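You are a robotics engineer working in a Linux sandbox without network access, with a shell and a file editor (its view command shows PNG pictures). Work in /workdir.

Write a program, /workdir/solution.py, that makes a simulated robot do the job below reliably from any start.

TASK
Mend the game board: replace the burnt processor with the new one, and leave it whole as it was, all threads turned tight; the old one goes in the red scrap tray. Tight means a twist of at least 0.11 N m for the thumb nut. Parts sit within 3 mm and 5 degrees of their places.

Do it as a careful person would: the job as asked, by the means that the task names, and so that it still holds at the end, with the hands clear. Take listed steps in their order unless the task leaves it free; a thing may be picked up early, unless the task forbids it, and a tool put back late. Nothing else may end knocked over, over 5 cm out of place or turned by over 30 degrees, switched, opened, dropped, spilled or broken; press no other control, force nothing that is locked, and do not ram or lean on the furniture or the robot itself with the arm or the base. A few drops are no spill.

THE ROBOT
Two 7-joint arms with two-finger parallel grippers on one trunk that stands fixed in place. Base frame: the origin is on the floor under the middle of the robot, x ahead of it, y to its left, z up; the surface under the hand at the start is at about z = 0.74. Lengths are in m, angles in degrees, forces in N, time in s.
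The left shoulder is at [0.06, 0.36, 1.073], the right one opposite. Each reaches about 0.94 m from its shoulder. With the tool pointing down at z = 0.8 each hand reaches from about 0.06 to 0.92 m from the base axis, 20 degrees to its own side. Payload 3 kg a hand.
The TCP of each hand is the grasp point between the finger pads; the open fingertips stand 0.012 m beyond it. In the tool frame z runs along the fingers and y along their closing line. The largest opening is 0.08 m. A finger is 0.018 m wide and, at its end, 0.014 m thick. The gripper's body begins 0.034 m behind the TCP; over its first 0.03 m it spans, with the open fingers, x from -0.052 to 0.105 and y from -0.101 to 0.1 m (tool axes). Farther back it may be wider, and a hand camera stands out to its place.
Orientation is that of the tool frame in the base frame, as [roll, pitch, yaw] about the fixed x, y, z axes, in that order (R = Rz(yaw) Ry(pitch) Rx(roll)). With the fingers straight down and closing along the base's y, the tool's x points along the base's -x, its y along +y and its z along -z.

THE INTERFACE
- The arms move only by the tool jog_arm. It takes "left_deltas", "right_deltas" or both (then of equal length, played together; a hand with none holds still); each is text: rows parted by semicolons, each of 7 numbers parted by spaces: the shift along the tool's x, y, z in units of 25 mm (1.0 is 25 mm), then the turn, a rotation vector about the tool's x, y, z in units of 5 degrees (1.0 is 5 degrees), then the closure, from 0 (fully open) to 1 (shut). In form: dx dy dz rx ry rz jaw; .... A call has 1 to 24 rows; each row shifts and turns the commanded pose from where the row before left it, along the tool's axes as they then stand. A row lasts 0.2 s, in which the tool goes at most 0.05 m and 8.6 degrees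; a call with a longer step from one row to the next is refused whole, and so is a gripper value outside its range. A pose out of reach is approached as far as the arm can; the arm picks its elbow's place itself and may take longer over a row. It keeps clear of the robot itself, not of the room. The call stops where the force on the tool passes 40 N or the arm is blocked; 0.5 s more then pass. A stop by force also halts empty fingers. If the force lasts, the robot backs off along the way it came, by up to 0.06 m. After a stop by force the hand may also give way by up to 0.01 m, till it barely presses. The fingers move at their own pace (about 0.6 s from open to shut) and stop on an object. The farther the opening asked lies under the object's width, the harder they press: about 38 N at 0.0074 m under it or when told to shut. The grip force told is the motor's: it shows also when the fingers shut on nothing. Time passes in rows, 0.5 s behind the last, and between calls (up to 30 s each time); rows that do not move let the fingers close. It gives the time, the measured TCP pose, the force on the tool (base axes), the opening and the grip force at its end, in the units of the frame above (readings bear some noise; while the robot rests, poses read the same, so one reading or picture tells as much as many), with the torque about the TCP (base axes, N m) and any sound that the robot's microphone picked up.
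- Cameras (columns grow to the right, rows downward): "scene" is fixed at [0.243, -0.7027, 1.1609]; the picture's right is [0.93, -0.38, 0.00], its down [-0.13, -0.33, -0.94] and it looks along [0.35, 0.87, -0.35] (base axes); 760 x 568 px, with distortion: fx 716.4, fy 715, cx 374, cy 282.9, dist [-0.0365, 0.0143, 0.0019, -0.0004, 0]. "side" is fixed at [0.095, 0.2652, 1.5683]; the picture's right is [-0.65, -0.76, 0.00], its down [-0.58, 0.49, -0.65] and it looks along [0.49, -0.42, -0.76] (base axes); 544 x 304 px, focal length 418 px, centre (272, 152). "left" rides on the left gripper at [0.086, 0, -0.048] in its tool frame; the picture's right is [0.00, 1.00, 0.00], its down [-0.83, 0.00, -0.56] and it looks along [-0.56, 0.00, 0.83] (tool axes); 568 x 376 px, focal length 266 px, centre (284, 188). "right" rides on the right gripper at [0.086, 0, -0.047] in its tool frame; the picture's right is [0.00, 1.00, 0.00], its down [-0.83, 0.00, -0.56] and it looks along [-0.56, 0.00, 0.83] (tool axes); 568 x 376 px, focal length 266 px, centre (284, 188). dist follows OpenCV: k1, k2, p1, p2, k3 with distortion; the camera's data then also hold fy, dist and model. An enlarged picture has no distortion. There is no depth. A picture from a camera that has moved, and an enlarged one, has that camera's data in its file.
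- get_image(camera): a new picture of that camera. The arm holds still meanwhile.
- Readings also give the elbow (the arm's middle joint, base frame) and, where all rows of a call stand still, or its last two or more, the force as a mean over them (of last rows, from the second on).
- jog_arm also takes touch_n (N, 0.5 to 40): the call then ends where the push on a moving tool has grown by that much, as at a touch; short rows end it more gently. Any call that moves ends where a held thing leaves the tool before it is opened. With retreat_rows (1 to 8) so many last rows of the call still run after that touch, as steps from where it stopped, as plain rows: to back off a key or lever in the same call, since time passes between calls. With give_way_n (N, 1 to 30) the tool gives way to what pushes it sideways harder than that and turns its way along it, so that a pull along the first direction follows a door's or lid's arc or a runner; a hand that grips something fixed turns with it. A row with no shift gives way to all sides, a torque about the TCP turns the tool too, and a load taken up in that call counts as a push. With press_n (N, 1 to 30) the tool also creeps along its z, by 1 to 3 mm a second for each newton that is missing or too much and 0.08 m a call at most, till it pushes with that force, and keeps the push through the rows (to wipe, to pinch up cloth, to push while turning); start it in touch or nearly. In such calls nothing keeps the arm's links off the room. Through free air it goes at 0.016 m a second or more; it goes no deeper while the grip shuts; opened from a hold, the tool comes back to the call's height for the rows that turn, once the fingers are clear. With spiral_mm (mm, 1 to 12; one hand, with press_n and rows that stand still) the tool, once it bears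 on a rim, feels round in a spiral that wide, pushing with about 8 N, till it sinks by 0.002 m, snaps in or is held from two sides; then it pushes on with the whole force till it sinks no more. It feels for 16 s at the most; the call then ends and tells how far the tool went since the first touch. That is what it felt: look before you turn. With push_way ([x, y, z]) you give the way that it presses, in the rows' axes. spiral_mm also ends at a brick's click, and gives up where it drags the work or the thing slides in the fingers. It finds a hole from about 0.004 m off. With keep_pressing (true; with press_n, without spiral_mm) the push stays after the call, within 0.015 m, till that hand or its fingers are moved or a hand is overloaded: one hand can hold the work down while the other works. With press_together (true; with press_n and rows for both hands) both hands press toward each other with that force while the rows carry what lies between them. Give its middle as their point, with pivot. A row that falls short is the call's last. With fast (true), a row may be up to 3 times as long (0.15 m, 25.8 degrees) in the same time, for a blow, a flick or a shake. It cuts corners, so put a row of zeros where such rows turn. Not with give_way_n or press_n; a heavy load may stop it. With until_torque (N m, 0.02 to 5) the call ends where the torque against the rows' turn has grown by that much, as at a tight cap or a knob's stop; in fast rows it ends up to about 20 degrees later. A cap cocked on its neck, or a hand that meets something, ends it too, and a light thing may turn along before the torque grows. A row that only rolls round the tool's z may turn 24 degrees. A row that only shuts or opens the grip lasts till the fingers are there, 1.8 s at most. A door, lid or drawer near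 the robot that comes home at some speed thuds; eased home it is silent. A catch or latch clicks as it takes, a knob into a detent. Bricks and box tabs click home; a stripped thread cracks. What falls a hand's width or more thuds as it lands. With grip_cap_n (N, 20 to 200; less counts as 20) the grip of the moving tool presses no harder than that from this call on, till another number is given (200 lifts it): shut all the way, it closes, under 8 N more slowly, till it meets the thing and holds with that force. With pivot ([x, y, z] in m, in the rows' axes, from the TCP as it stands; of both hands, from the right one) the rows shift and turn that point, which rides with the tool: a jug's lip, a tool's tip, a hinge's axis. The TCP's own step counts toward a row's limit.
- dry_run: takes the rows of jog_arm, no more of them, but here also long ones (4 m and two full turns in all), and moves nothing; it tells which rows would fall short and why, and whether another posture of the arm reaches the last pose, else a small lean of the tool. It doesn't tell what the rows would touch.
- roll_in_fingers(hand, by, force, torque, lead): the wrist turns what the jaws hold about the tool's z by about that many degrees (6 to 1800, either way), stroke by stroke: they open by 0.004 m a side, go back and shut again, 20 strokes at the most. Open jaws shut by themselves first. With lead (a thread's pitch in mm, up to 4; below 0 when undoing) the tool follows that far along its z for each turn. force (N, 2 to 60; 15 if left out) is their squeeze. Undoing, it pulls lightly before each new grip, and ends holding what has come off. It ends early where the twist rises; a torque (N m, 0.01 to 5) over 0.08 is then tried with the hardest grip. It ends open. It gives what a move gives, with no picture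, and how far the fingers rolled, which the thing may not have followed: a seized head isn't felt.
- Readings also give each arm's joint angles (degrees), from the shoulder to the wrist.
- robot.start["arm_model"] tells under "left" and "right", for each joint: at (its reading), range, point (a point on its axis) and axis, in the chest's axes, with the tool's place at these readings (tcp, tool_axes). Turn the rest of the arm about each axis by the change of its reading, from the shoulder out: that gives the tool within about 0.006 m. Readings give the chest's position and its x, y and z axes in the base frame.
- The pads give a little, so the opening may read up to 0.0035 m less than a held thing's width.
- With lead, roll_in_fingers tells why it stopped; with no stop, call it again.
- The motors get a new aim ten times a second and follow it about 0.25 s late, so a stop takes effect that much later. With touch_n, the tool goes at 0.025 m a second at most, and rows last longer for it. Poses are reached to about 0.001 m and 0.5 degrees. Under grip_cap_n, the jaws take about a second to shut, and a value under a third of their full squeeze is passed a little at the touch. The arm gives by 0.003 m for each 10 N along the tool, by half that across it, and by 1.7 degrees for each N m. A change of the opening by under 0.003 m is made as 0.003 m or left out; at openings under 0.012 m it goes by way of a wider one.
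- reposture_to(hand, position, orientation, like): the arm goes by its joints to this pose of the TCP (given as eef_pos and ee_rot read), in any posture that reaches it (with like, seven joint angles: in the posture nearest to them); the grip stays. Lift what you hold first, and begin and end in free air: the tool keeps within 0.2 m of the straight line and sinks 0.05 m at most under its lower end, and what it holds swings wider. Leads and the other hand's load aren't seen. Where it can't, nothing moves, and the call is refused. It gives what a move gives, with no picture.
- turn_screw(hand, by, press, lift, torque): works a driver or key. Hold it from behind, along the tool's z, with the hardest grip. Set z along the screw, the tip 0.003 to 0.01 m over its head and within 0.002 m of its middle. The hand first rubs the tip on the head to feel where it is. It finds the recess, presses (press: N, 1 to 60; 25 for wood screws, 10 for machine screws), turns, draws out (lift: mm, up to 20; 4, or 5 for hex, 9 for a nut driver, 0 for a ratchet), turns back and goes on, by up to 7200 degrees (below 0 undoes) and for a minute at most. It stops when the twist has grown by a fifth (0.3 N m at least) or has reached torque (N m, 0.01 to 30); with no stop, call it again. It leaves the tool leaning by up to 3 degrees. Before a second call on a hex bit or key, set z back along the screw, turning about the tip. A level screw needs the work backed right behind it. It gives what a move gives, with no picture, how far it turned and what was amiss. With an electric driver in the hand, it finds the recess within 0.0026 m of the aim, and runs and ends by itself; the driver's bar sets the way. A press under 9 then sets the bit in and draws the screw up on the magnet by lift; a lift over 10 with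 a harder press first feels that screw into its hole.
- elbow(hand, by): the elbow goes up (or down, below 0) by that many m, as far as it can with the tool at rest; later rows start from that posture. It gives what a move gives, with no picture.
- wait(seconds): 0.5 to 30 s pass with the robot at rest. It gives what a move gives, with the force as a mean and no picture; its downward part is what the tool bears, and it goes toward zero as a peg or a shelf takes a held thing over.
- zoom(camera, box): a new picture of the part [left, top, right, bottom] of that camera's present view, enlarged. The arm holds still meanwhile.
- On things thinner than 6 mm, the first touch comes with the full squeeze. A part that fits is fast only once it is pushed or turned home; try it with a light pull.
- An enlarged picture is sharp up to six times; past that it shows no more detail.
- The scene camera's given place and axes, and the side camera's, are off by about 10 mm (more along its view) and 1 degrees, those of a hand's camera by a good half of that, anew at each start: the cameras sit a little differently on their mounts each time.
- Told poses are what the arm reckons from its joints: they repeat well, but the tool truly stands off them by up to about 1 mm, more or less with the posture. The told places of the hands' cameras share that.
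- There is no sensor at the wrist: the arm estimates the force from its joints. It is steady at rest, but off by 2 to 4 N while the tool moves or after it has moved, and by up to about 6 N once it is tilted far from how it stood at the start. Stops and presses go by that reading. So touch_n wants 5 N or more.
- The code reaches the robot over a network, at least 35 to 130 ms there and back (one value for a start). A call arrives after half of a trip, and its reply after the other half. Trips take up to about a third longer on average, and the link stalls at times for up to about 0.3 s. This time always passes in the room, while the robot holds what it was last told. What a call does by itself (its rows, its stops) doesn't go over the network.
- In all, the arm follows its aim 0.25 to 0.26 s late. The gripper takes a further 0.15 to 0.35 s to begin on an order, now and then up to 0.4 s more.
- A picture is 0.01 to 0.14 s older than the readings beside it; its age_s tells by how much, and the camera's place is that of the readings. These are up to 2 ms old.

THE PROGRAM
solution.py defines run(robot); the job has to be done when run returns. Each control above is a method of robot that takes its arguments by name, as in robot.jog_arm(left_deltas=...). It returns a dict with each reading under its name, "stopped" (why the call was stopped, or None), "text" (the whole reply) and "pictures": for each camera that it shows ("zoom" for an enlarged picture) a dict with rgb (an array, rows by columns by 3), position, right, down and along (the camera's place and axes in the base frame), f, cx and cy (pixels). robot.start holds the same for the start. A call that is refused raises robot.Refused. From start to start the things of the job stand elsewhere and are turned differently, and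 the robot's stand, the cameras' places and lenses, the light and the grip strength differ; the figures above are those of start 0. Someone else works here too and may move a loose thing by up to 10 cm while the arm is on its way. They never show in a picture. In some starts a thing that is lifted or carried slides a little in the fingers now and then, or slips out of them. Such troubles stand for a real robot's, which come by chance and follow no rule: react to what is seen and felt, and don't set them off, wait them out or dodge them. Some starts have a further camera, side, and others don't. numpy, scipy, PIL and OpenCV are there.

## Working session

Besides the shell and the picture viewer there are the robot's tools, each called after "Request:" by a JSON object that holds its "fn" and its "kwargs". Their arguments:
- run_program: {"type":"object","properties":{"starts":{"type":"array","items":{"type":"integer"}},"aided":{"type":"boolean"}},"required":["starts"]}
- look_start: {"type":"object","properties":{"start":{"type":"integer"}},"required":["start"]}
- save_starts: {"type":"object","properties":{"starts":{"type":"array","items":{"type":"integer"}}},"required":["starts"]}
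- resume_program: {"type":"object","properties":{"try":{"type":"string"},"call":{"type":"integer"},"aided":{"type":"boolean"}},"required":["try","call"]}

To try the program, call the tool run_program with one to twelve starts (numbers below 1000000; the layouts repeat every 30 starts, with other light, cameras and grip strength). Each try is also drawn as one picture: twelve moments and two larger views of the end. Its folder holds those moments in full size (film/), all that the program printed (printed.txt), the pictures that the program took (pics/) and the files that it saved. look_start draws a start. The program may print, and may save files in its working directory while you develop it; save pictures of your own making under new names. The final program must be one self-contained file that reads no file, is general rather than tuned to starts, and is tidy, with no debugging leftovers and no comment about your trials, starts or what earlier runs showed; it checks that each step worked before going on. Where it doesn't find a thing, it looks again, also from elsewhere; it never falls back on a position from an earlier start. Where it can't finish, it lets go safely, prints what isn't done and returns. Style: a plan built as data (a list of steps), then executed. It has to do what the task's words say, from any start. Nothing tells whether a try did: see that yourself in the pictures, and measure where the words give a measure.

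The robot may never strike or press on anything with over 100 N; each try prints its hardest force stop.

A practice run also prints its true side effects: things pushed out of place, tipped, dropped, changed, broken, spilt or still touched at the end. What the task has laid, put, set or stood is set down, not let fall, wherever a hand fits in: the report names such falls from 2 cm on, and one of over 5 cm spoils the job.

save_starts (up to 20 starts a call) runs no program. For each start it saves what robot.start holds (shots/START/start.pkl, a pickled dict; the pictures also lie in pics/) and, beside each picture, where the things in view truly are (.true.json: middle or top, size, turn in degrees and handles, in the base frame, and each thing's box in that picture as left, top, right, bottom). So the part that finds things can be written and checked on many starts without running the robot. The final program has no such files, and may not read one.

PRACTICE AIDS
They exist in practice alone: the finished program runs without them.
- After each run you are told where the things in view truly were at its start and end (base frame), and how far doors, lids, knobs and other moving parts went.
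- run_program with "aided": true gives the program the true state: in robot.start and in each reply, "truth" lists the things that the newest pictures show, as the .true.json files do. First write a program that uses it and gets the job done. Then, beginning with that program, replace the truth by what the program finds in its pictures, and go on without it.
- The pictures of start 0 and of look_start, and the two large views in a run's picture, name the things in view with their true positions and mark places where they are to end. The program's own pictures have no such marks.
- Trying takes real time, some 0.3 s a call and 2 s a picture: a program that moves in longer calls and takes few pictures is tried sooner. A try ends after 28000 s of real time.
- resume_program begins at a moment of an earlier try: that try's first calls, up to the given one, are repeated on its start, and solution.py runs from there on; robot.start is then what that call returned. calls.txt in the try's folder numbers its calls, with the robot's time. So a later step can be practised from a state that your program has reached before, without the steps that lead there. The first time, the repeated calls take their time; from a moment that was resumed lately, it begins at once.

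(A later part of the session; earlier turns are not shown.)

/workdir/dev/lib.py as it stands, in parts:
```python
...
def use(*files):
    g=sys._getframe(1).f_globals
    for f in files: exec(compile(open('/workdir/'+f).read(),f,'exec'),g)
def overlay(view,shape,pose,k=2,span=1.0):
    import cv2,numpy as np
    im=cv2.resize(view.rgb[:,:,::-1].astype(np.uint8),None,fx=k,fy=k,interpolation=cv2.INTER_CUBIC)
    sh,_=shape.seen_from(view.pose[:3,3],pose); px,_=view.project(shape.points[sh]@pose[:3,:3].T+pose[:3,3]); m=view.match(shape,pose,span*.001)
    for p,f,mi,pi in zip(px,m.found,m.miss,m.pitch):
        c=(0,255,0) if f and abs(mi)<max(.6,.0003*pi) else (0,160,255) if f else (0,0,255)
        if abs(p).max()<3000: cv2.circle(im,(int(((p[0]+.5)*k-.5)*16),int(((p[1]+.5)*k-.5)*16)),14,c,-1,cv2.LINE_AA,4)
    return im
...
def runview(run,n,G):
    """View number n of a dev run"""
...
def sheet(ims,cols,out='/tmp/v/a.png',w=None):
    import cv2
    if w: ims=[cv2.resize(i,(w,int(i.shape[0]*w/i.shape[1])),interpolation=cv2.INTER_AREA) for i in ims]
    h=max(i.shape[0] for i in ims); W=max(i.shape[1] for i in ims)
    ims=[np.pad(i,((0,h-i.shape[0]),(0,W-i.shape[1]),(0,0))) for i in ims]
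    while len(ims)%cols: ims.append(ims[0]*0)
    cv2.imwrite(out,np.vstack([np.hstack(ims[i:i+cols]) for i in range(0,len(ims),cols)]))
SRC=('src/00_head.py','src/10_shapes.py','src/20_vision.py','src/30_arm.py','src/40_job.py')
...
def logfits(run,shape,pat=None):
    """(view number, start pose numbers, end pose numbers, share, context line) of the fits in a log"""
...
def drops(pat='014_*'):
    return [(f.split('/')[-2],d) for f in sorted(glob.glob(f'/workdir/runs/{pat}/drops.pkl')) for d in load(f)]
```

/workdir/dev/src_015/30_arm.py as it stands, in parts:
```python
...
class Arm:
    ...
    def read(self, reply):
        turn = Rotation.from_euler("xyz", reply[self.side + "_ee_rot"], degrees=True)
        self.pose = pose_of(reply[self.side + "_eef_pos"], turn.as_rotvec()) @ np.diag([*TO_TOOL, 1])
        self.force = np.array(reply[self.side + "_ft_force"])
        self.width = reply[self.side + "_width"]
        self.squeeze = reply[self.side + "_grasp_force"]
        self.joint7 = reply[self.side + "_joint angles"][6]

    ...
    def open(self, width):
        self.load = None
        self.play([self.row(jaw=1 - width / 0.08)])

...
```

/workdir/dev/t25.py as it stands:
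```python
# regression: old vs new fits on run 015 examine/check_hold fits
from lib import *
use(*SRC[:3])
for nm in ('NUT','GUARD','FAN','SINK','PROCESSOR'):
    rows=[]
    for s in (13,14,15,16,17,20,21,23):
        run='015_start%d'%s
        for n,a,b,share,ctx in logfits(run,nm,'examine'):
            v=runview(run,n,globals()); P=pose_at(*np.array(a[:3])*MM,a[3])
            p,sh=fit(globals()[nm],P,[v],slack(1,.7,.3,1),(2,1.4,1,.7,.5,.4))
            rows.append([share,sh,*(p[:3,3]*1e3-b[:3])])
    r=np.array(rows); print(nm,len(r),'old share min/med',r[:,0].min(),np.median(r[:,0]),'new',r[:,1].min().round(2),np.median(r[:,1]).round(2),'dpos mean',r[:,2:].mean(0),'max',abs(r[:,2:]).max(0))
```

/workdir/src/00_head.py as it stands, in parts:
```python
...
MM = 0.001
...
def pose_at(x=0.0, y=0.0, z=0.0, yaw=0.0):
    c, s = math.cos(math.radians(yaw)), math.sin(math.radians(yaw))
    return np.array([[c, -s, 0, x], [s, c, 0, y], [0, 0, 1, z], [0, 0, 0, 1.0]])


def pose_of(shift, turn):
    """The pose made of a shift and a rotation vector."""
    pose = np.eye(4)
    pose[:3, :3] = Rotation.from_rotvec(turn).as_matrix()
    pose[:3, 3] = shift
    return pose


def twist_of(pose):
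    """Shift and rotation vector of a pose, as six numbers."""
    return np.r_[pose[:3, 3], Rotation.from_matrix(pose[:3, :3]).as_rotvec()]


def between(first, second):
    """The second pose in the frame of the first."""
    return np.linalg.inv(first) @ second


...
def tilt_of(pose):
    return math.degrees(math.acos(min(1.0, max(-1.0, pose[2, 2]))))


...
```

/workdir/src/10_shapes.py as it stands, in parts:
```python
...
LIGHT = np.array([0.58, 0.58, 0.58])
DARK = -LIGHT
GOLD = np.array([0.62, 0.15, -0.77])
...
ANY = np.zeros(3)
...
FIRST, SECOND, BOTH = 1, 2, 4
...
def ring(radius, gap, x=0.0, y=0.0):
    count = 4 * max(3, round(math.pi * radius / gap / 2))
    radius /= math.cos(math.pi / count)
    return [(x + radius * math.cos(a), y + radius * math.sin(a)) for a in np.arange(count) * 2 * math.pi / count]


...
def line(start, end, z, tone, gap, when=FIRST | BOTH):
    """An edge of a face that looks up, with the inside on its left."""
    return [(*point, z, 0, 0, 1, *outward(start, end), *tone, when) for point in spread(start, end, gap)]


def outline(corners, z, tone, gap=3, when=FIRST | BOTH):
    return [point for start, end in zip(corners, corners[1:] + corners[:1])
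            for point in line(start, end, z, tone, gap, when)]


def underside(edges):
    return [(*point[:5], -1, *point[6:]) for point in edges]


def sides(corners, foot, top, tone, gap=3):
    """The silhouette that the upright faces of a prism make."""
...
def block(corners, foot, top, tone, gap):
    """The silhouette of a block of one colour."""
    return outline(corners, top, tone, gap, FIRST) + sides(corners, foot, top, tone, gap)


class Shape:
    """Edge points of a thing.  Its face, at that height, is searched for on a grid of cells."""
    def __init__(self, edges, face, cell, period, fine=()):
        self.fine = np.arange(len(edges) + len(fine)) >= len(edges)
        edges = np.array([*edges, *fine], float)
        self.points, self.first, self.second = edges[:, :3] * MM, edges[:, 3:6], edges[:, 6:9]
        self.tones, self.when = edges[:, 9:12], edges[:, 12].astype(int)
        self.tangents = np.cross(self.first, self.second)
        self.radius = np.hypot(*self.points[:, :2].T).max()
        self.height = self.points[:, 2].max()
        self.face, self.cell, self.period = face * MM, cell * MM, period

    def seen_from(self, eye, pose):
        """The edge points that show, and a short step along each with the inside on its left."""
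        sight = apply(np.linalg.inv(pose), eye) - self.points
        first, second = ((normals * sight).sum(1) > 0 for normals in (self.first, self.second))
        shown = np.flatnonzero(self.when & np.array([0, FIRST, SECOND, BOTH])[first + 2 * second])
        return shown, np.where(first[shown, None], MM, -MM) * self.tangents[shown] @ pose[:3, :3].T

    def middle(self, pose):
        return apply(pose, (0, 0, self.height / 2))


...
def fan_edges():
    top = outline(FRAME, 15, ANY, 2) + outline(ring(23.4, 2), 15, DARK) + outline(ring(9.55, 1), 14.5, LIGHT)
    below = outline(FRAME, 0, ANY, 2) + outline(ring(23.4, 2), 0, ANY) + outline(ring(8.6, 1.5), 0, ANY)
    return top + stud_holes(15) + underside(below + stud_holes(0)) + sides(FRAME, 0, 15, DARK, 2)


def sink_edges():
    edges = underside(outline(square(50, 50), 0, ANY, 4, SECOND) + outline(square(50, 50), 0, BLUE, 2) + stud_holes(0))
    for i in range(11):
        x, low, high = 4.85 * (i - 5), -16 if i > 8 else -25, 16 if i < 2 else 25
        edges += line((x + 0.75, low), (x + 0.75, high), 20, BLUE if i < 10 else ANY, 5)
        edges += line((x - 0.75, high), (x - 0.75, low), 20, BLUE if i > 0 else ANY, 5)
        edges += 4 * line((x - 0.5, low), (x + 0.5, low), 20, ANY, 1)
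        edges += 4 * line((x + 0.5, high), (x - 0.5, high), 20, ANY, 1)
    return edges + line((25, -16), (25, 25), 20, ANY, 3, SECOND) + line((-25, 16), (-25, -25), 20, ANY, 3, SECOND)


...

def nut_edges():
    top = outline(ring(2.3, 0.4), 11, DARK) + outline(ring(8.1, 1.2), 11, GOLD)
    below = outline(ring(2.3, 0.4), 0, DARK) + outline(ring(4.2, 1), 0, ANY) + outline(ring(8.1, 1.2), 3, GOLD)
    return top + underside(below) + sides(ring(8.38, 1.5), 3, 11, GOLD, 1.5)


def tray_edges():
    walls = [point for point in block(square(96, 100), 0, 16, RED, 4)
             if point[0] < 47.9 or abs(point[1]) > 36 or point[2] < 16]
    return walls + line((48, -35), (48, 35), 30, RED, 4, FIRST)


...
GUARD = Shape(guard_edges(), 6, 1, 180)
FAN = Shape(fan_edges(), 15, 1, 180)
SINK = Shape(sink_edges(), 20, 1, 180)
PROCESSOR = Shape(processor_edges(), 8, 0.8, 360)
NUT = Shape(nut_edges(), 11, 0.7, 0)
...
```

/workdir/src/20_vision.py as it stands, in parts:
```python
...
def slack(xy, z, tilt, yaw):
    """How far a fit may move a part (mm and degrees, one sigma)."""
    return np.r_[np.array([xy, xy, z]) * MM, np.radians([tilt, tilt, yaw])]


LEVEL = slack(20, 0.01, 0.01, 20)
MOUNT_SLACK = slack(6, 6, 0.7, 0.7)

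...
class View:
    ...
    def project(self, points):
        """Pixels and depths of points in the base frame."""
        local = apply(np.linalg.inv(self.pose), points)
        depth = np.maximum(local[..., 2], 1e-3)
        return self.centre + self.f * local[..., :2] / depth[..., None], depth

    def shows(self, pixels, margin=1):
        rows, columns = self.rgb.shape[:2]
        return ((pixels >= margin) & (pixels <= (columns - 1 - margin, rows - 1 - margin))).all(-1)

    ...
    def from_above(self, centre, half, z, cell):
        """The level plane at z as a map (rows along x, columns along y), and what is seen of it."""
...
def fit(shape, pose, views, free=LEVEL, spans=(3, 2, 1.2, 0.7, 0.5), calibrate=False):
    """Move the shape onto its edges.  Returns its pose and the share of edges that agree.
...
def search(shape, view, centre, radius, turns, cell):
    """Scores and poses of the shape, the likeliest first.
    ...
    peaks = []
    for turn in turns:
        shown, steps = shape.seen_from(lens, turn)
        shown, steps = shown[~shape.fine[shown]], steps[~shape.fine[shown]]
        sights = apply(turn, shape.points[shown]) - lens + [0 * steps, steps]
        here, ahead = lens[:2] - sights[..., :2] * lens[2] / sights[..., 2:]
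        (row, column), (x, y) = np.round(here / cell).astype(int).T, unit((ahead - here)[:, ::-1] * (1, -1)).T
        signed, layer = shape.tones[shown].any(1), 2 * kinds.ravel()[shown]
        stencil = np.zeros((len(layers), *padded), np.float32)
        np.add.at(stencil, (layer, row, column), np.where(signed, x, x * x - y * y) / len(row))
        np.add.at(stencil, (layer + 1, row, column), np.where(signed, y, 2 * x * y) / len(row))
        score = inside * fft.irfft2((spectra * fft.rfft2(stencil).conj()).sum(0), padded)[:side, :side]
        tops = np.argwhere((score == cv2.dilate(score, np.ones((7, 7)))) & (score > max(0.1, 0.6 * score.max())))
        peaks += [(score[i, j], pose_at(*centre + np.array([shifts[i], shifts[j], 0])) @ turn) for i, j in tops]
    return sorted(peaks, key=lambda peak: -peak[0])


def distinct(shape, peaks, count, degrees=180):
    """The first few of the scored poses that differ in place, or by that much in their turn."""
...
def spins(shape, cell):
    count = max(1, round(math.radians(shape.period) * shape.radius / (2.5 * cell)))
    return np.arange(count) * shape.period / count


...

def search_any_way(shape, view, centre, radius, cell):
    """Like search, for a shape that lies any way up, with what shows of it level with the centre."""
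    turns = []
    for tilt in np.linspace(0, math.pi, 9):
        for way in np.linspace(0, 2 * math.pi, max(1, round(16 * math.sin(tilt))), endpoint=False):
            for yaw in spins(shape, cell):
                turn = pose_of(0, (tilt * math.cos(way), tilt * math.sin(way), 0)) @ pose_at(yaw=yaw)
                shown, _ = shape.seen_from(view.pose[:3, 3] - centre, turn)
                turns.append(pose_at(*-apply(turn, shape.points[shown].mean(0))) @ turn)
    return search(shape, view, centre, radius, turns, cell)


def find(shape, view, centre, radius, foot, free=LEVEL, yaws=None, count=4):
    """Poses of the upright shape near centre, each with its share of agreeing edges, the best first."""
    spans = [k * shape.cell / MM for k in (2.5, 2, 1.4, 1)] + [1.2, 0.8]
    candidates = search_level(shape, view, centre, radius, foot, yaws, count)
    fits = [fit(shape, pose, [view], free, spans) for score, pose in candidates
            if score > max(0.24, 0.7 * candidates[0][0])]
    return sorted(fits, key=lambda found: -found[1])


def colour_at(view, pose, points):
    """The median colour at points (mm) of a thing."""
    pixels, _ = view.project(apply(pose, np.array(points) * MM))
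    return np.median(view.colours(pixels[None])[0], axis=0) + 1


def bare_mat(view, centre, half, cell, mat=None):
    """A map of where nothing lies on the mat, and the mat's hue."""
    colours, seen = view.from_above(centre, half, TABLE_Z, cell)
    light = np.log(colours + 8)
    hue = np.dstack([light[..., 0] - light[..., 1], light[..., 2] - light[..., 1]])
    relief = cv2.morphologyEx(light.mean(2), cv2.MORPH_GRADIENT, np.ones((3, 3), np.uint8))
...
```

```bash
cd /workdir; python3 - <<'E'
p='/workdir/src/10_shapes.py'; s=open(p).read()
s=s.replace('''    return edges + line((25, -16), (25, 25), 20, ANY, 3, SECOND) + line((-25, 16), (-25, -25), 20, ANY, 3, SECOND)
''','''    fins = [(-25, -25), (15.3, -25), (25, -16), (25, 25), (-15.3, 25), (-25, 16)]
    return edges + [point for point in sides(fins, 0, 20, ANY) if point[2] > 0]
''')
open(p,'w').write(s)
p='/workdir/src/20_vision.py'; s=open(p).read()
a=s.index("def search_any_way"); b=s.index("def find(")
s=s[:a]+'''def search_any_way(shape, view, centre, radius, cell):
    """Like search, for a shape that lies any way up with its middle about as high as the centre."""
    turns = [pose_of(0, (tilt * math.cos(way), tilt * math.sin(way), 0)) @ pose_at(z=-shape.height / 2, yaw=yaw)
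             for tilt in np.linspace(0, math.pi, 9)
             for way in np.linspace(0, 2 * math.pi, max(1, round(16 * math.sin(tilt))), endpoint=False)
             for yaw in spins(shape, cell)]
    return search(shape, view, centre, radius, turns, cell)


def evidence(shape, pose, view):
    """How much of the shape the view bears out, allowing for a small error in the camera's place."""
    pose, share = fit(shape, pose, [view], slack(1.5, 1.5, 1.5, 1.5), (2, 1.2, 0.8, 0.5))
    return max(0.0, share - 1 / 3) * 1.5 * len(shape.seen_from(view.pose[:3, 3], pose)[0]) / shape.usual


def guesses(shape, view, centre):
    """Poses of a shape that lies any way up near the centre, the best supported first."""
    cell = max(shape.cell, shape.radius / 24)
    peaks = search_any_way(shape, view, centre, 12 * MM + 0.2 * shape.radius, cell)
    spans = [k * cell / MM for k in (3, 2.5, 2, 1.5, 1)] + [1, 0.7]
    poses = [fit(shape, pose, [view], LOOSE, spans)[0] for _, pose in distinct(shape, peaks, 12, 20)]
    return sorted(((evidence(shape, pose, view), pose) for pose in poses), key=lambda guess: -guess[0])


def agreed(shape, poses, views):
    """The one of the poses that the views together support best, fitted to them all, with its support."""
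    poses = [fit(shape, pose, views, LOOSE, (5, 4, 3, 2, 1.4, 1, 0.7))[0] for pose in poses]
    return max(((np.mean([evidence(shape, pose, view) for view in views]), pose) for pose in poses),
               key=lambda guess: guess[0])


'''+s[b:]
s=s.replace('''np.where(signed, x, x * x - y * y) / len(row))''','''np.where(signed, x, x * x - y * y) * weight)''').replace('''np.where(signed, y, 2 * x * y) / len(row))''','''np.where(signed, y, 2 * x * y) * weight)''')
s=s.replace('''        stencil = np.zeros((len(layers), *padded), np.float32)
''','''        stencil, weight = np.zeros((len(layers), *padded), np.float32), (len(shown) * shape.usual + 1) ** -0.5
''')
s=s.replace("MOUNT_SLACK = ","LOOSE = slack(20, 20, 20, 20)\nMOUNT_SLACK = ")
open(p,'w').write(s)
p='/workdir/src/10_shapes.py'; s=open(p).read()
s=s.replace('''cell * MM, period

''','''cell * MM, period
        self.usual = (~self.fine[self.seen_from((-0.1, -0.03, 0.2), np.eye(4))[0]]).sum()

''')
open(p,'w').write(s)
E
cd dev; cat > t26.py <<'E'
# local any-way finder on the drop data
from lib import *
use(*SRC[:3])
SH={'nut':NUT,'guard':GUARD,'fan':FAN,'sink':SINK,'processor':PROCESSOR}
if __name__=='__main__':
  ims=[]; res={}
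  for i,(run,d) in enumerate(drops()):
    kind=d['name'].split()[-1]; rng=np.random.default_rng(i)
    if kind not in sys.argv[1].split(',') and str(i) not in sys.argv[1].split(','): continue
    shape=SH[kind]; t=d['t']; c=np.array(t['centre']); t0=time.time()
    vs=[runview(run,z,globals()) for w,z in d['views']]
    hyp=[]; own=[]
    for v in vs:
        ray=c-v.pose[:3,3]; ctr=c+ray/ray[2]*rng.uniform(-.007,.007)+[*rng.uniform(-.003,.003,2),0]
        f=guesses(shape,v,ctr); hyp+=[p for _,p in f[:3]]; own.append("%.2f/t%.0f"%(f[0][0],tilt_of(f[0][1])))
    J=sorted([agreed(shape,[p],vs) for p in hyp],key=lambda f:-f[0])
    s,p=J[0]; alt=[q for q in J if tilt_of(between(p,q[1]))>20]
    e=(shape.middle(p)-c)*1e3; res[i]=p
    ok=np.linalg.norm(e)<3 and abs(tilt_of(p)-t['tilt'])<8
    print(i,kind[:4],'t%d'%t['tilt'],'->%.0f'%tilt_of(p),'e%.1f'%np.linalg.norm(e),'s%.2f'%s,'alt%.2f'%alt[0][0] if alt else '',*own,'' if ok else 'BAD')
    if not ok or len(sys.argv)>2: ims+=[overlay(v,shape,p,1) for v in vs]
  if ims: sheet(ims[:24],6,w=320,out='/tmp/v/%s.png'%sys.argv[1][:3])
E
(python3 t26.py nut,guard,sink > /tmp/o1.txt &  python3 t26.py fan,processor > /tmp/o2.txt; wait); cat /tmp/o1.txt /tmp/o2.txt | awk '{ if ($NF=="BAD" || substr($6,2)+0<0.7 || ($7 ~ /alt/ && substr($7,4)+0.15>substr($6,2)+0)) print }'
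```

```text
0 nut t0 ->1 e0.9 s0.62  0.83/t3 0.83/t0 0.89/t4 
1 nut t0 ->5 e0.9 s0.39 alt0.00 0.00/t98 0.80/t4 0.90/t4 
4 sink t176 ->176 e0.9 s0.43 alt0.09 0.40/t176 0.51/t174 0.41/t176 
7 nut t0 ->2 e1.2 s0.55 alt0.12 0.80/t1 0.40/t169 0.87/t4 
8 nut t0 ->1 e0.9 s0.50  0.82/t4 0.78/t4 0.72/t5 
11 sink t176 ->177 e0.8 s0.45  0.45/t176 0.47/t176 0.42/t176 
12 nut t0 ->1 e1.3 s0.51  0.85/t4 0.84/t4 0.89/t3 
13 nut t0 ->0 e1.3 s0.59  0.89/t4 0.80/t4 0.87/t4 
19 nut t0 ->1 e1.6 s0.60 alt0.08 0.85/t0 0.87/t4 0.89/t4 
26 nut t0 ->1 e1.2 s0.60  0.78/t0 0.86/t4 0.89/t4 
27 nut t0 ->1 e0.6 s0.54 alt0.13 0.79/t4 0.76/t5 0.82/t4 
28 guar t160 ->161 e0.8 s0.65  0.96/t160 0.54/t161 0.47/t160 
33 nut t0 ->1 e0.8 s0.65  0.89/t1 0.87/t4 0.92/t4 
34 nut t90 ->90 e1.0 s0.67 alt0.08 0.74/t90 0.65/t89 0.73/t90 
35 guar t154 ->154 e1.2 s0.61  0.87/t153 0.47/t154 0.47/t154 
37 sink t21 ->6 e6.6 s0.24 alt0.23 0.41/t8 0.26/t7 0.27/t69 BAD
38 nut t0 ->4 e3.4 s0.72  0.86/t0 0.84/t3 0.86/t4 BAD
39 nut t90 ->92 e1.1 s0.61 alt0.18 0.55/t91 0.62/t90 0.76/t95 
42 sink t180 ->180 e1.1 s0.40 alt0.06 0.45/t179 0.44/t179 0.25/t65 
45 nut t180 ->179 e0.8 s0.67  1.01/t178 1.05/t176 0.97/t178 
46 nut t180 ->179 e0.9 s0.60 alt0.24 0.88/t177 1.00/t177 0.81/t179 
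49 sink t170 ->170 e0.2 s0.42 alt0.06 0.47/t170 0.46/t170 0.31/t171 
52 nut t39 ->40 e0.9 s0.51  0.78/t36 0.62/t39 0.55/t39 
53 nut t90 ->90 e0.3 s0.57 alt0.14 0.32/t172 0.63/t93 0.32/t169 
59 nut t0 ->1 e1.2 s0.54  0.93/t4 0.82/t3 0.88/t3 
60 nut t90 ->90 e1.0 s0.48 alt0.11 0.64/t90 0.14/t105 0.74/t90 
63 sink t172 ->172 e1.0 s0.35 alt0.08 0.42/t172 0.38/t173 0.29/t66 
66 nut t0 ->0 e1.4 s0.46 alt0.00 0.80/t3 0.80/t1 0.15/t144 
67 nut t0 ->1 e0.9 s0.61  0.79/t2 0.79/t1 0.78/t3 
73 nut t0 ->2 e1.0 s0.61  0.85/t0 0.90/t4 0.87/t4 
74 nut t90 ->90 e0.5 s0.56 alt0.11 0.55/t91 0.27/t148 0.25/t62 
5 proc t7 ->6 e1.1 s0.68 alt0.23 0.75/t6 0.86/t7 0.57/t7 
17 proc t171 ->176 e0.5 s0.44 alt0.17 0.65/t169 0.51/t176 0.41/t73 
41 fan t180 ->180 e1.0 s0.80 alt0.74 0.78/t180 0.83/t180 0.80/t180 
44 proc t180 ->179 e0.8 s0.61 alt0.15 0.62/t180 0.57/t134 0.62/t179 
51 proc t178 ->178 e1.0 s0.60 alt0.19 0.57/t176 0.63/t178 0.58/t177 
55 fan t90 ->90 e0.6 s0.71 alt0.68 0.80/t90 0.55/t90 0.67/t90 
57 proc t180 ->180 e0.5 s0.55 alt0.24 0.49/t115 0.55/t180 0.60/t179 
58 proc t180 ->180 e0.7 s0.60 alt0.11 0.61/t179 0.63/t177 0.71/t177 
62 fan t0 ->112 e14.2 s0.11 alt0.07 0.37/t134 0.23/t109 0.23/t66 BAD
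```

```bash
cd /workdir/dev; cat > t27.py <<'E'
from lib import *
use(*SRC[:3])
D=drops()
def mk(h=2.3,rt=8.1,rs=8.38,zf=3,top=11):
    t=outline(ring(h,0.4),top,DARK)+outline(ring(rt,1.2),top,GOLD)
    return Shape(t+sides(ring(rs,1.5),zf,top,GOLD,1.5),11,.7,0)
ids=[0,7,8,12,13,19,26,33,38,59,67,73]
V={i:[runview(D[i][0],z,globals()) for w,z in D[i][1]['views']] for i in ids}
def ev(**k):
    S=mk(**k); R=[]
    for i in ids:
        t=D[i][1]['t']; P=pose_at(*t['centre'][:2],t['foot_top_z'][0])
        p,s=fit(S,P,V[i],slack(5,5,.01,.01),(2,1.4,1,.7,.5))
        own=[fit(S,p,[v],LOOSE,(1,.7,.5,.5)) for v in V[i]]
        lev=[fit(S,p,[v],slack(1,.3,.01,.01),(1,.7,.5,.5))[1] for v in V[i]]
        R.append([s,np.mean(lev),(p[2,3]-P[2,3])*1e3,np.mean([o[1] for o in own]),np.mean([tilt_of(o[0]) for o in own]),np.mean([o[0][2,3]-p[2,3] for o in own])*1e3])
    print(k,np.mean(R,0))
ev()
for rt in (7.7,7.9,8.3): ev(rt=rt)
for zf in (2,2.5,3.5,4): ev(zf=zf)
for rs in (8.1,8.6): ev(rs=rs)
for h in (2.1,2.5): ev(h=h)
S=mk(); i=0; t=D[i][1]['t']; p,s=fit(S,pose_at(*t['centre'][:2],t['foot_top_z'][0]),V[i],slack(5,5,.01,.01),(2,1.4,1,.7,.5))
sheet([overlay(v,S,p,1)[150:420,280:560] for v in V[i]],3,w=600)
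E
python3 t27.py
```

```text
{} [0.67 0.69 0.42 0.88 2.86 3.81]
{'rt': 7.7} [0.55 0.56 0.37 0.77 6.25 6.27]
{'rt': 7.9} [0.61 0.63 0.41 0.83 4.34 4.98]
{'rt': 8.3} [0.73 0.75 0.34 0.9  1.81 2.7 ]
{'zf': 2} [0.65 0.67 0.51 0.83 4.69 2.28]
{'zf': 2.5} [0.68 0.7  0.48 0.86 3.78 3.02]
{'zf': 3.5} [0.62 0.62 0.4  0.9  2.29 4.66]
{'zf': 4} [0.57 0.57 0.43 0.92 1.85 5.5 ]
{'rs': 8.1} [0.56 0.57 0.39 0.91 1.82 5.56]
{'rs': 8.6} [0.71 0.74 0.48 0.86 3.97 1.88]
{'h': 2.1} [0.63 0.65 0.46 0.87 3.6  5.21]
{'h': 2.5} [0.63 0.65 0.41 0.74 3.31 2.98]
```

View /tmp/v/a.png

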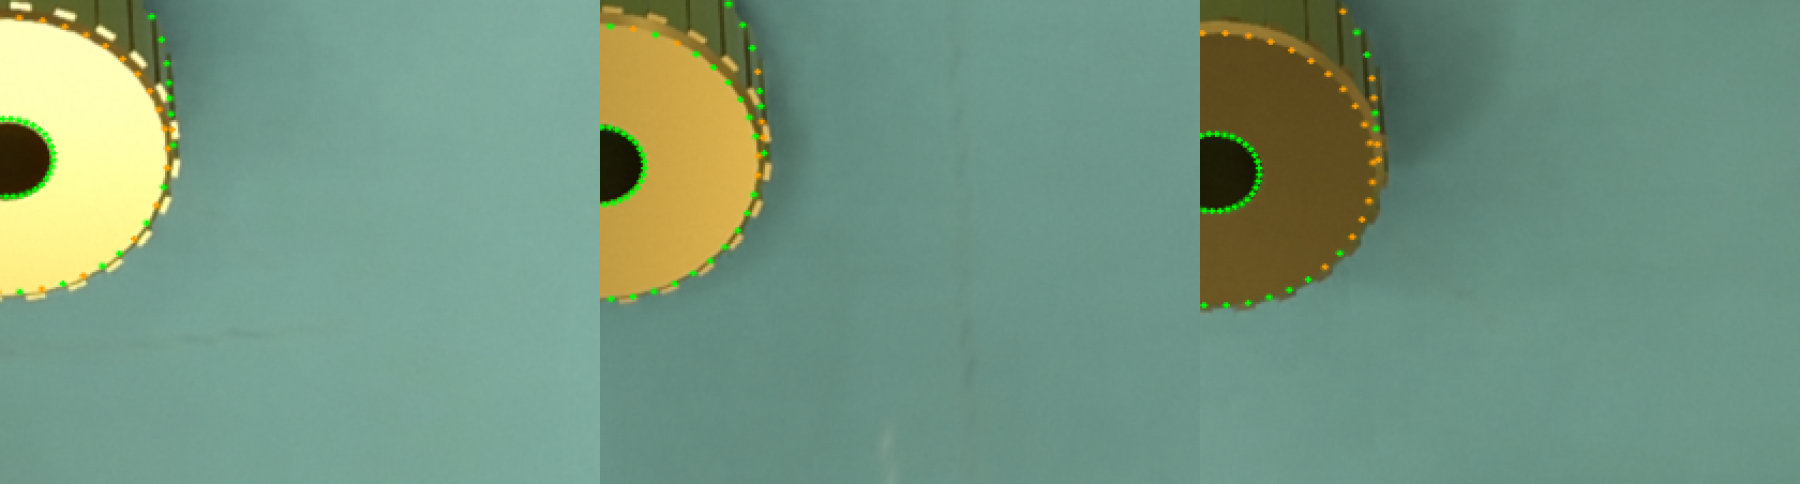

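```bash
cd /workdir/dev; cat > t27.py <<'E'
from lib import *
use(*SRC[:3])
D=drops()
def mk(h=2.3,rt=8.3,rs=8.6,zf=3,zt=10.4,crease=1,gap=1.5):
    t=outline(ring(h,0.4),11,DARK)+(outline(ring(rt,1.5),11,GOLD,when=BOTH) if crease else [])
    return Shape(t+block(ring(rs,gap),zf,zt,GOLD,gap),11,.7,0)
ids=[0,7,8,12,13,19,26,33,38,59,67,73]
V={i:[runview(D[i][0],z,globals()) for w,z in D[i][1]['views']] for i in ids}
H=[];N=[]
for s in (13,14,15,16,17,20,21,23):
    run='015_start%d'%s; seen=set()
    for n,a,b,share,ctx in logfits(run,'NUT','check_hold'):
        if n not in seen: seen.add(n); H.append((runview(run,n,globals()),pose_at(*np.array(a[:3])*MM,a[3])))
    L=[x for x in logfits(run,'NUT','nut_height')]
    for n,a,b,share,ctx in (L[0],L[-3]): N.append((runview(run,n,globals()),pose_at(*np.array(a[:3])*MM,a[3])))
def ev(S=None,**k):
    S=S or mk(**k); R=[]
    for i in ids:
        t=D[i][1]['t']; P=pose_at(*t['centre'][:2],t['foot_top_z'][0])
        p,s=fit(S,P,V[i],slack(5,5,.01,.01),(2,1.4,1,.7,.5))
        own=[fit(S,p,[v],slack(20,20,.01,.01),(1,.7,.5,.5)) for v in V[i]]
        lev=[fit(S,p,[v],slack(1,.3,.01,.01),(1,.7,.5,.5))[1] for v in V[i]]
        dz=[(o[0][2,3]-p[2,3])*1e3 for o in own]
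        R.append([np.mean(lev),min(lev),(p[2,3]-P[2,3])*1e3,np.mean(dz),np.std(dz)])
    h=[fit(S,P,[v],slack(.6,.4,.4,1),(1.2,.8,.5,.4)) for v,P in H]; hd=np.array([twist_of(between(P,f[0]))[:3]*1e3 for (v,P),f in zip(H,h)])
    n=[fit(S,P,[v],slack(.05,5,.1,.1),(1.5,1,.7,.5)) for v,P in N]; nd=np.array([(f[0]-P)[2,3]*1e3 for (v,P),f in zip(N,n)])
    print(k,np.mean(R,0),'hold',np.array([min(f[1] for f in h),np.mean([f[1] for f in h]),hd[:,0].mean(),hd[:,0].std()]),'seat',np.array([min(f[1] for f in n),nd.mean(),nd.std()]))
ev(NUT); ev(); ev(crease=0)
for zt in (10,10.8): ev(zt=zt,crease=0)
for zf in (2.5,3.5): ev(zf=zf,crease=0)
for rs in (8.45,8.75): ev(rs=rs,crease=0)
for h in (2.2,2.4): ev(h=h,crease=0)
E
python3 t27.py
```

```text
{} [0.69 0.62 0.42 3.41 1.4 ] hold [0.8  0.9  0.39 0.24] seat [0.6  0.05 0.16]
{} [0.84 0.81 0.44 0.69 0.77] hold [0.74 0.81 0.47 0.23] seat [0.62 0.1  0.17]
{'crease': 0} [0.97 0.95 0.45 0.44 0.26] hold [0.71 0.79 0.39 0.22] seat [0.67 0.09 0.17]
{'zt': 10, 'crease': 0} [0.92 0.86 0.5  0.82 0.25] hold [0.56 0.66 0.38 0.23] seat [0.57 0.16 0.18]
{'zt': 10.8, 'crease': 0} [ 0.97  0.95  0.4  -0.18  0.33] hold [0.66 0.78 0.39 0.22] seat [0.63 0.01 0.16]
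{'zf': 2.5, 'crease': 0} [ 0.91  0.89  0.48 -0.69  0.47] hold [0.57 0.65 0.31 0.23] seat [0.57 0.08 0.16]
{'zf': 3.5, 'crease': 0} [0.97 0.95 0.38 1.66 0.25] hold [0.67 0.78 0.24 0.24] seat [0.67 0.03 0.16]
{'rs': 8.45, 'crease': 0} [0.89 0.83 0.43 2.22 0.35] hold [0.66 0.77 0.41 0.24] seat [0.67 0.1  0.17]
{'rs': 8.75, 'crease': 0} [ 0.93  0.9   0.44 -1.4   0.23] hold [0.65 0.7  0.34 0.22] seat [0.6  0.04 0.16]
{'h': 2.2, 'crease': 0} [0.97 0.95 0.48 1.05 0.26] hold [0.71 0.8  0.39 0.22] seat [0.72 0.12 0.15]
{'h': 2.4, 'crease': 0} [ 0.97  0.96  0.47 -0.18  0.4 ] hold [0.7  0.79 0.44 0.22] seat [0.68 0.11 0.16]
```

```bash
cd /workdir; python3 - <<'E'
p='/workdir/src/10_shapes.py'; s=open(p).read()
a=s.index("def nut_edges"); b=s.index("def tray_edges")
s=s[:a]+'''def nut_edges():
    collar = outline(ring(2.3, 0.4), 0, DARK) + outline(ring(4.2, 1), 0, ANY)
    return outline(ring(2.3, 0.4), 11, DARK) + block(ring(8.6, 1.2), 3, 10.6, GOLD, 1.2) + underside(collar)


'''+s[b:]
s=s.replace('''    return outline(corners, top, tone, gap, FIRST) + sides(corners, foot, top, tone, gap)
''','''    faces = outline(corners, top, tone, gap, FIRST) + underside(outline(corners, foot, tone, gap, FIRST))
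    return faces + sides(corners, foot, top, tone, gap)
''')
s=s.replace("outline(ring(9.55, 1), 14.5, LIGHT)","outline(ring(9.55, 1), 14.5, 0.2 * LIGHT)")
open(p,'w').write(s)
E
cd dev; python3 t25.py; (python3 t26.py nut > /tmp/o1.txt &  python3 t26.py fan > /tmp/o2.txt; wait); cat /tmp/o1.txt /tmp/o2.txt
```

```text
NUT 34 old share min/med 0.45 0.66 new 0.25 1.0 dpos mean [ 0.08 -0.   -0.13] max [0.34 0.17 0.38]
GUARD 40 old share min/med 0.92 0.97 new 0.91 0.97 dpos mean [ 0.02 -0.   -0.01] max [0.1  0.11 0.11]
FAN 44 old share min/med 0.01 0.975 new 0.01 0.97 dpos mean [-0.06  0.01  0.08] max [0.21 0.1  0.23]
SINK 40 old share min/med 0.92 0.985 new 0.94 0.98 dpos mean [-0.01  0.01 -0.01] max [0.18 0.1  0.22]
PROCESSOR 46 old share min/med 0.72 0.91 new 0.74 0.94 dpos mean [-0.02  0.04  0.09] max [0.22 0.26 0.49]
0 nut t0 ->0 e0.9 s0.99  1.00/t1 1.00/t0 1.00/t1 
1 nut t0 ->0 e1.0 s0.65 alt0.00 0.09/t105 0.93/t1 0.98/t1 
7 nut t0 ->1 e1.2 s0.96  0.93/t2 1.00/t2 0.97/t1 
8 nut t0 ->1 e0.9 s0.88  0.97/t1 0.84/t3 0.84/t0 
12 nut t0 ->0 e1.4 s1.00  1.00/t1 1.00/t0 1.00/t0 
13 nut t0 ->0 e1.3 s0.99  1.00/t0 1.00/t1 1.00/t0 
19 nut t0 ->0 e1.6 s0.98  0.93/t1 1.00/t1 1.00/t0 
20 nut t180 ->180 e1.6 s1.27 alt0.45 1.26/t179 1.30/t179 1.26/t178 
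26 nut t0 ->0 e1.2 s0.99  1.00/t1 1.00/t0 0.98/t0 
27 nut t0 ->0 e0.6 s0.93  0.93/t1 0.95/t1 0.95/t1 
33 nut t0 ->0 e0.8 s0.99  0.98/t1 1.00/t0 0.98/t0 
34 nut t90 ->89 e1.0 s1.01 alt0.17 1.19/t89 0.92/t89 0.97/t90 
38 nut t0 ->0 e1.1 s0.99  0.95/t1 1.00/t1 1.00/t1 
39 nut t90 ->91 e1.1 s0.92 alt0.17 0.92/t90 0.90/t89 1.08/t89 
45 nut t180 ->180 e0.7 s1.19  1.27/t179 1.12/t179 1.22/t178 
46 nut t180 ->180 e0.8 s1.08  1.12/t180 1.08/t179 1.09/t178 
52 nut t39 ->39 e0.9 s0.92  0.87/t39 1.00/t39 0.92/t38 
53 nut t90 ->89 e0.3 s0.94 alt0.44 0.71/t89 1.04/t89 0.98/t89 
59 nut t0 ->1 e1.1 s0.99  1.00/t2 1.00/t0 1.00/t0 
60 nut t90 ->89 e1.1 s0.87 alt0.39 0.97/t89 0.49/t87 1.14/t88 
66 nut t0 ->0 e1.4 s0.63 alt0.09 1.00/t1 0.95/t1 0.13/t133 
67 nut t0 ->0 e0.9 s0.87  1.00/t1 0.80/t1 0.82/t1 
73 nut t0 ->0 e1.0 s0.96  0.92/t1 0.98/t1 0.97/t0 
74 nut t90 ->90 e0.5 s0.96  0.90/t89 0.96/t89 1.08/t89 
3 fan t30 ->30 e0.8 s0.83  0.82/t30 0.92/t30 0.74/t30 
10 fan t12 ->12 e0.6 s0.84  0.85/t12 0.87/t12 0.80/t12 
15 fan t90 ->90 e0.5 s0.72 alt0.47 0.54/t90 0.73/t90 0.79/t90 
22 fan t19 ->19 e1.4 s0.84  0.84/t19 0.76/t19 0.90/t20 
29 fan t20 ->20 e0.6 s0.82  0.75/t22 0.84/t21 0.86/t21 
36 fan t2 ->2 e0.5 s0.86  0.87/t2 0.88/t2 0.82/t2 
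41 fan t180 ->180 e1.0 s0.80 alt0.72 0.78/t180 0.83/t180 0.80/t180 
48 fan t13 ->13 e0.2 s0.92  0.93/t13 0.89/t13 0.93/t13 
55 fan t90 ->90 e0.6 s0.71 alt0.62 0.80/t90 0.24/t90 0.67/t90 
62 fan t0 ->112 e14.2 s0.10 alt0.07 0.37/t134 0.23/t109 0.23/t66 BAD
69 fan t0 ->0 e1.4 s0.88  0.89/t0 0.90/t0 0.85/t0 
76 fan t19 ->19 e0.3 s0.84  0.75/t18 0.95/t19 0.82/t19 
```

```bash
cd /workdir; sed -i 's/ring(9.55, 1), 14.5/ring(9.55, 0.5), 14.5/' src/10_shapes.py; cd dev; python3 t26.py 62,37,41,55; cat > t28.py <<'E'
from lib import *
use(*SRC[:3])
ims=[]
for s in (13,14,15,16,17,20,21,23):
    run='015_start%d'%s
    for n,a,b,share,ctx in logfits(run,'NUT','examine'):
        v=runview(run,n,globals()); P=pose_at(*np.array(a[:3])*MM,a[3])
        p,sh=fit(NUT,P,[v],slack(1,.7,.3,1),(2,1.4,1,.7,.5,.4))
        if sh<.85: print(run,n,a,share,sh); ims.append(overlay(v,NUT,p,1))
a=cv2.imread('/tmp/v/62,.png')
sheet(ims[:6],6,w=320); b=cv2.imread('/tmp/v/a.png'); cv2.imwrite('/tmp/v/a.png',np.vstack([a,b]))
E
python3 t28.py
```

```text
37 sink t21 ->6 e6.6 s0.24 alt0.23 0.41/t8 0.26/t7 0.27/t69 BAD
41 fan t180 ->180 e1.0 s0.68 alt0.55 0.66/t180 0.70/t180 0.68/t180 
55 fan t90 ->90 e0.7 s0.65 alt0.49 0.84/t90 0.37/t90 0.57/t90 
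62 fan t0 ->112 e15.4 s0.09 alt0.06 0.31/t134 0.19/t109 0.19/t66 BAD
015_start20 471 [565.9, 19.8, 754.0, -0.0, 0.0] 0.46 0.25
015_start20 476 [566.1, 19.9, 754.0, -0.0, 0.0] 0.45 0.25
```

View /tmp/v/a.png

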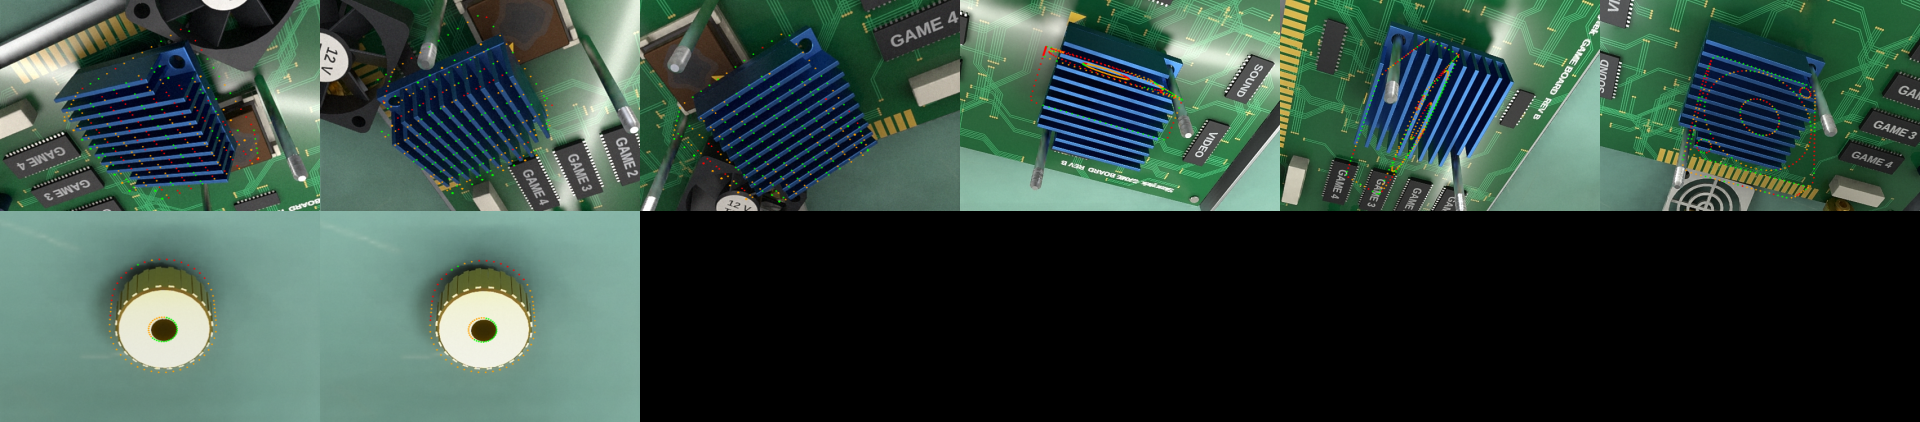

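```bash
cd /workdir/dev; cat > t29.py <<'E'
from lib import *
use(*SRC[:3])
D=drops()
NUD=[pose_of(np.array(n[:3])*MM*k,np.radians(n[3:])*k) for n in ((4.85,0,0,0,0,0),(0,4,0,0,0,0),(0,0,6,0,0,0),(0,0,0,12,0,0),(0,0,0,0,12,0)) for k in (-1,1)]
for i in (37,23,30,77,16,56,70):
  for seed in range(2):
    run,d=D[i]; shape=SINK; t=d['t']; c=np.array(t['centre']); rng=np.random.default_rng(i+100*seed)
    vs=[runview(run,z,globals()) for w,z in d['views']]; hyp=[]
    for v in vs:
        ray=c-v.pose[:3,3]; ctr=c+ray/ray[2]*rng.uniform(-.009,.009)+[*rng.uniform(-.003,.003,2),0]
        hyp+=[p for _,p in guesses(shape,v,ctr)[:3]]
    s,p=agreed(shape,hyp,vs); out=[]
    for k in range(4):
        out.append("s%.2f t%.0f e%.1f"%(s,tilt_of(p),np.linalg.norm(shape.middle(p)-c)*1e3))
        s,p=agreed(shape,[p]+[p@pose_at(z=shape.height)@n@pose_at(z=-shape.height) for n in NUD],vs)
    print(i,t['tilt'],out)
E
cat > t30.py <<'E'
# coarse stage on wide views
from lib import *
use(*SRC[:3])
SH={'nut':NUT,'guard':GUARD,'fan':FAN,'sink':SINK,'processor':PROCESSOR}
def rummage(shape,view,centre):
    peaks=[]; cell=max(0.9*MM,shape.radius/K)
    for x in (-0.07,0,0.07):
        for y in (-0.07,0,0.07):
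            for z in (0.75,0.773,0.796):
                c=np.array([centre[0]+x,centre[1]+y,z])
                if view.shows(view.project(c)[0],-20): peaks+=search_any_way(shape,view,c,0.05,cell)
    return distinct(shape,sorted(peaks,key=lambda p:-p[0]),6)
K=float(sys.argv[2])
for i,(run,d) in enumerate(drops()):
    kind=d['name'].split()[-1]; rng=np.random.default_rng(i)
    if kind not in sys.argv[1].split(',') and str(i) not in sys.argv[1].split(','): continue
    shape=SH[kind]; t=d['t']; c=np.array(t['centre']); t0=time.time()
    v=runview(run,d['views'][i%3][0],globals())
    C=rummage(shape,v,c+rng.uniform(-.035,.035,3)); px=v.project(c)
    off=[np.linalg.norm(v.project(shape.middle(p))[0]-px[0])*px[1]/v.f*1e3 for s,p in C]
    k=[j for j,o in enumerate(off) if o<6+shape.radius*200]
    print(i,kind[:4],'t%d'%t['tilt'],'rank',k[0] if k else None,'dz %.0f t%.0f'%((shape.middle(C[k[0]][1])-c)[2]*1e3,tilt_of(C[k[0]][1])) if k else '',' '.join('%.2f%s'%(s,'*'*(j in k)) for j,(s,p) in enumerate(C)),'%.0fs'%(time.time()-t0),flush=True)
E
(python3 t29.py > /tmp/o1.txt; timeout 250 python3 t30.py nut 14 >> /tmp/o1.txt ) & timeout 500 python3 t30.py 2,3,4,5,14,15,17,21,22,23,25,28,35,37,42,43,55,57 14 > /tmp/o2.txt; wait; cat /tmp/o1.txt /tmp/o2.txt
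```

```text
37 21 ['s0.17 t7 e3.5', 's0.20 t14 e3.9', 's0.24 t15 e3.2', 's0.96 t20 e0.7']
37 21 ['s0.13 t6 e6.8', 's0.16 t9 e6.1', 's0.16 t9 e6.2', 's0.18 t9 e3.5']
23 11 ['s0.94 t11 e0.9', 's0.94 t11 e0.9', 's0.94 t11 e0.9', 's0.94 t11 e0.9']
23 11 ['s0.94 t11 e0.9', 's0.94 t11 e0.9', 's0.94 t11 e0.9', 's0.94 t11 e0.9']
30 19 ['s0.67 t19 e5.5', 's0.85 t19 e1.3', 's0.87 t19 e1.3', 's0.88 t19 e1.3']
30 19 ['s0.87 t19 e1.3', 's0.88 t19 e1.3', 's0.87 t19 e1.3', 's0.87 t19 e1.3']
77 21 ['s0.88 t21 e0.4', 's0.88 t21 e0.4', 's0.89 t21 e0.4', 's0.89 t21 e0.4']
77 21 ['s0.88 t21 e0.4', 's0.88 t21 e0.4', 's0.88 t21 e0.4', 's0.89 t21 e0.4']
16 0 ['s0.85 t0 e0.7', 's0.85 t0 e0.7', 's0.85 t0 e0.7', 's0.86 t0 e0.7']
16 0 ['s0.85 t0 e0.7', 's0.86 t0 e0.7', 's0.86 t0 e0.7', 's0.85 t0 e0.7']
56 0 ['s0.93 t0 e0.2', 's0.94 t0 e0.2', 's0.94 t0 e0.2', 's0.94 t0 e0.2']
56 0 ['s0.94 t0 e0.2', 's0.94 t0 e0.2', 's0.94 t0 e0.2', 's0.94 t0 e0.2']
70 0 ['s0.94 t0 e0.6', 's0.94 t0 e0.6', 's0.94 t0 e0.6', 's0.94 t0 e0.6']
70 0 ['s0.11 t21 e2.2', 's0.15 t18 e2.7', 's0.16 t8 e2.4', 's0.95 t4 e1.1']
0 nut t0 rank 0 dz 5 t23 0.96* 0.96* 0.88* 0.66 0.64* 0.59 3s
1 nut t0 rank 0 dz -9 t180 0.99* 0.98 0.93* 0.93 0.79* 0.74 2s
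7 nut t0 rank 0 dz 28 t180 0.95* 0.87* 0.79* 0.66 0.65* 0.62 2s
8 nut t0 rank 2 dz -9 t157 1.01 0.95 0.82* 0.76* 0.73 0.72* 2s
12 nut t0 rank 0 dz 28 t157 0.99* 0.96* 0.91 0.90 0.79* 0.79 2s
13 nut t0 rank 0 dz 5 t157 0.97* 0.96 0.96 0.94* 0.76 0.73* 2s
19 nut t0 rank 0 dz 28 t158 0.97* 0.92* 0.82* 0.63 0.60* 0.60* 2s
20 nut t180 rank 0 dz 5 t180 0.94* 0.93 0.85* 0.80 0.76 0.72 2s
26 nut t0 rank 0 dz 5 t158 0.98* 0.94* 0.85* 0.68 0.67 0.66 2s
27 nut t0 rank 0 dz 14 t23 0.87* 0.82* 0.80* 0.65 0.63 0.63 2s
33 nut t0 rank 0 dz 5 t23 0.96* 0.90* 0.84* 0.73 0.65 0.65 2s
34 nut t90 rank 0 dz -17 t112 0.84* 0.79 0.76 0.74* 0.68 0.68* 1s
38 nut t0 rank 0 dz 5 t0 0.94* 0.82* 0.78* 0.66 0.65 0.65 2s
39 nut t90 rank 0 dz -17 t90 0.76* 0.70 0.68* 0.68 0.67* 0.66* 2s
45 nut t180 rank 0 dz 5 t180 0.91* 0.86* 0.76* 0.70 0.70 0.65 2s
46 nut t180 rank 0 dz 5 t180 0.95* 0.92 0.78* 0.74 0.70 0.69 2s
52 nut t39 rank 0 dz 3 t157 0.93* 0.75* 0.69 0.68 0.67 0.67* 2s
53 nut t90 rank 0 dz 2 t157 0.83* 0.82 0.74 0.72* 0.69 0.68 2s
59 nut t0 rank 0 dz 5 t23 0.94* 0.86* 0.72* 0.68* 0.64 0.63 2s
60 nut t90 rank 1 dz -11 t112 0.97 0.90* 0.83* 0.82 0.67 0.63* 2s
66 nut t0 rank 0 dz -9 t0 0.90* 0.90 0.88* 0.73 0.69 0.65 2s
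67 nut t0 rank 2 dz -9 t0 0.99 0.89 0.89* 0.87* 0.75* 0.73 2s
73 nut t0 rank 0 dz 5 t0 0.94* 0.94* 0.73* 0.64 0.62 0.62 2s
74 nut t90 rank 1 dz 2 t157 0.95 0.83* 0.77 0.73* 0.69 0.68 1s
2 guar t166 rank 0 dz -1 t180 0.31* 0.20 0.18 0.18 0.18* 0.18 17s
3 fan t30 rank 0 dz -10 t23 0.62* 0.61 0.58 0.58 0.57* 0.56* 16s
4 sink t176 rank 0 dz -15 t135 0.53* 0.46* 0.38* 0.37* 0.36 0.36* 19s
5 proc t7 rank None  0.83 0.82 0.82 0.79 0.79 0.77 41s
14 guar t175 rank 0 dz 4 t180 0.32* 0.18 0.16 0.16* 0.16 0.16 15s
15 fan t90 rank 0 dz -29 t90 0.60* 0.60 0.60 0.58 0.58 0.57 20s
17 proc t171 rank None  0.81 0.81 0.81 0.78 0.77 0.76 35s
21 guar t19 rank 0 dz -2 t157 0.32* 0.21 0.20* 0.19 0.19 0.18 15s
22 fan t19 rank 0 dz 16 t0 0.77* 0.69* 0.61* 0.59 0.59 0.56 18s
23 sink t11 rank None  0.32 0.32 0.31 0.30 0.30 0.29 18s
25 proc t27 rank None  0.84 0.84 0.80 0.79 0.79 0.79 31s
28 guar t160 rank 0 dz -5 t157 0.31* 0.26* 0.18 0.18 0.18 0.17 12s
35 guar t154 rank 0 dz -6 t157 0.27* 0.22* 0.17 0.17 0.17 0.17* 15s
37 sink t21 rank None  0.35 0.34 0.34 0.34 0.34 0.34 16s
42 sink t180 rank 0 dz -14 t157 0.50* 0.48* 0.37 0.35 0.34 0.34 18s
43 proc t0 rank None  0.83 0.82 0.82 0.82 0.82 0.81 44s
55 fan t90 rank None  0.67 0.67 0.66 0.64 0.63 0.62 15s
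57 proc t180 rank None  0.81 0.81 0.80 0.80 0.79 0.79 38s
```

```bash
cd /workdir/dev; cat > t31.py <<'E'
from lib import *
use(*SRC[:3])
D=drops(); ims=[]
def strange(c):
    r,g,b=np.moveaxis(c+6,-1,0); return (g<1.2*r)|(b>1.3*g)
for i in (5,17,23,25,37,43,55,57,31,71,10,65):
    run,d=D[i]; v=runview(run,d['views'][i%3][0],globals()); c=np.array(d['t']['centre'])
    col,seen=v.from_above(c,0.1,0.762,0.001)
    im=col[:,:,::-1].astype(np.uint8)*seen[...,None]; m=(strange(col)&seen).astype(np.uint8)*255
    ims.append(np.hstack([im,np.dstack([m]*3)]))
sheet(ims,4,w=470)
E
python3 t31.py
```

```text
(no output)
```

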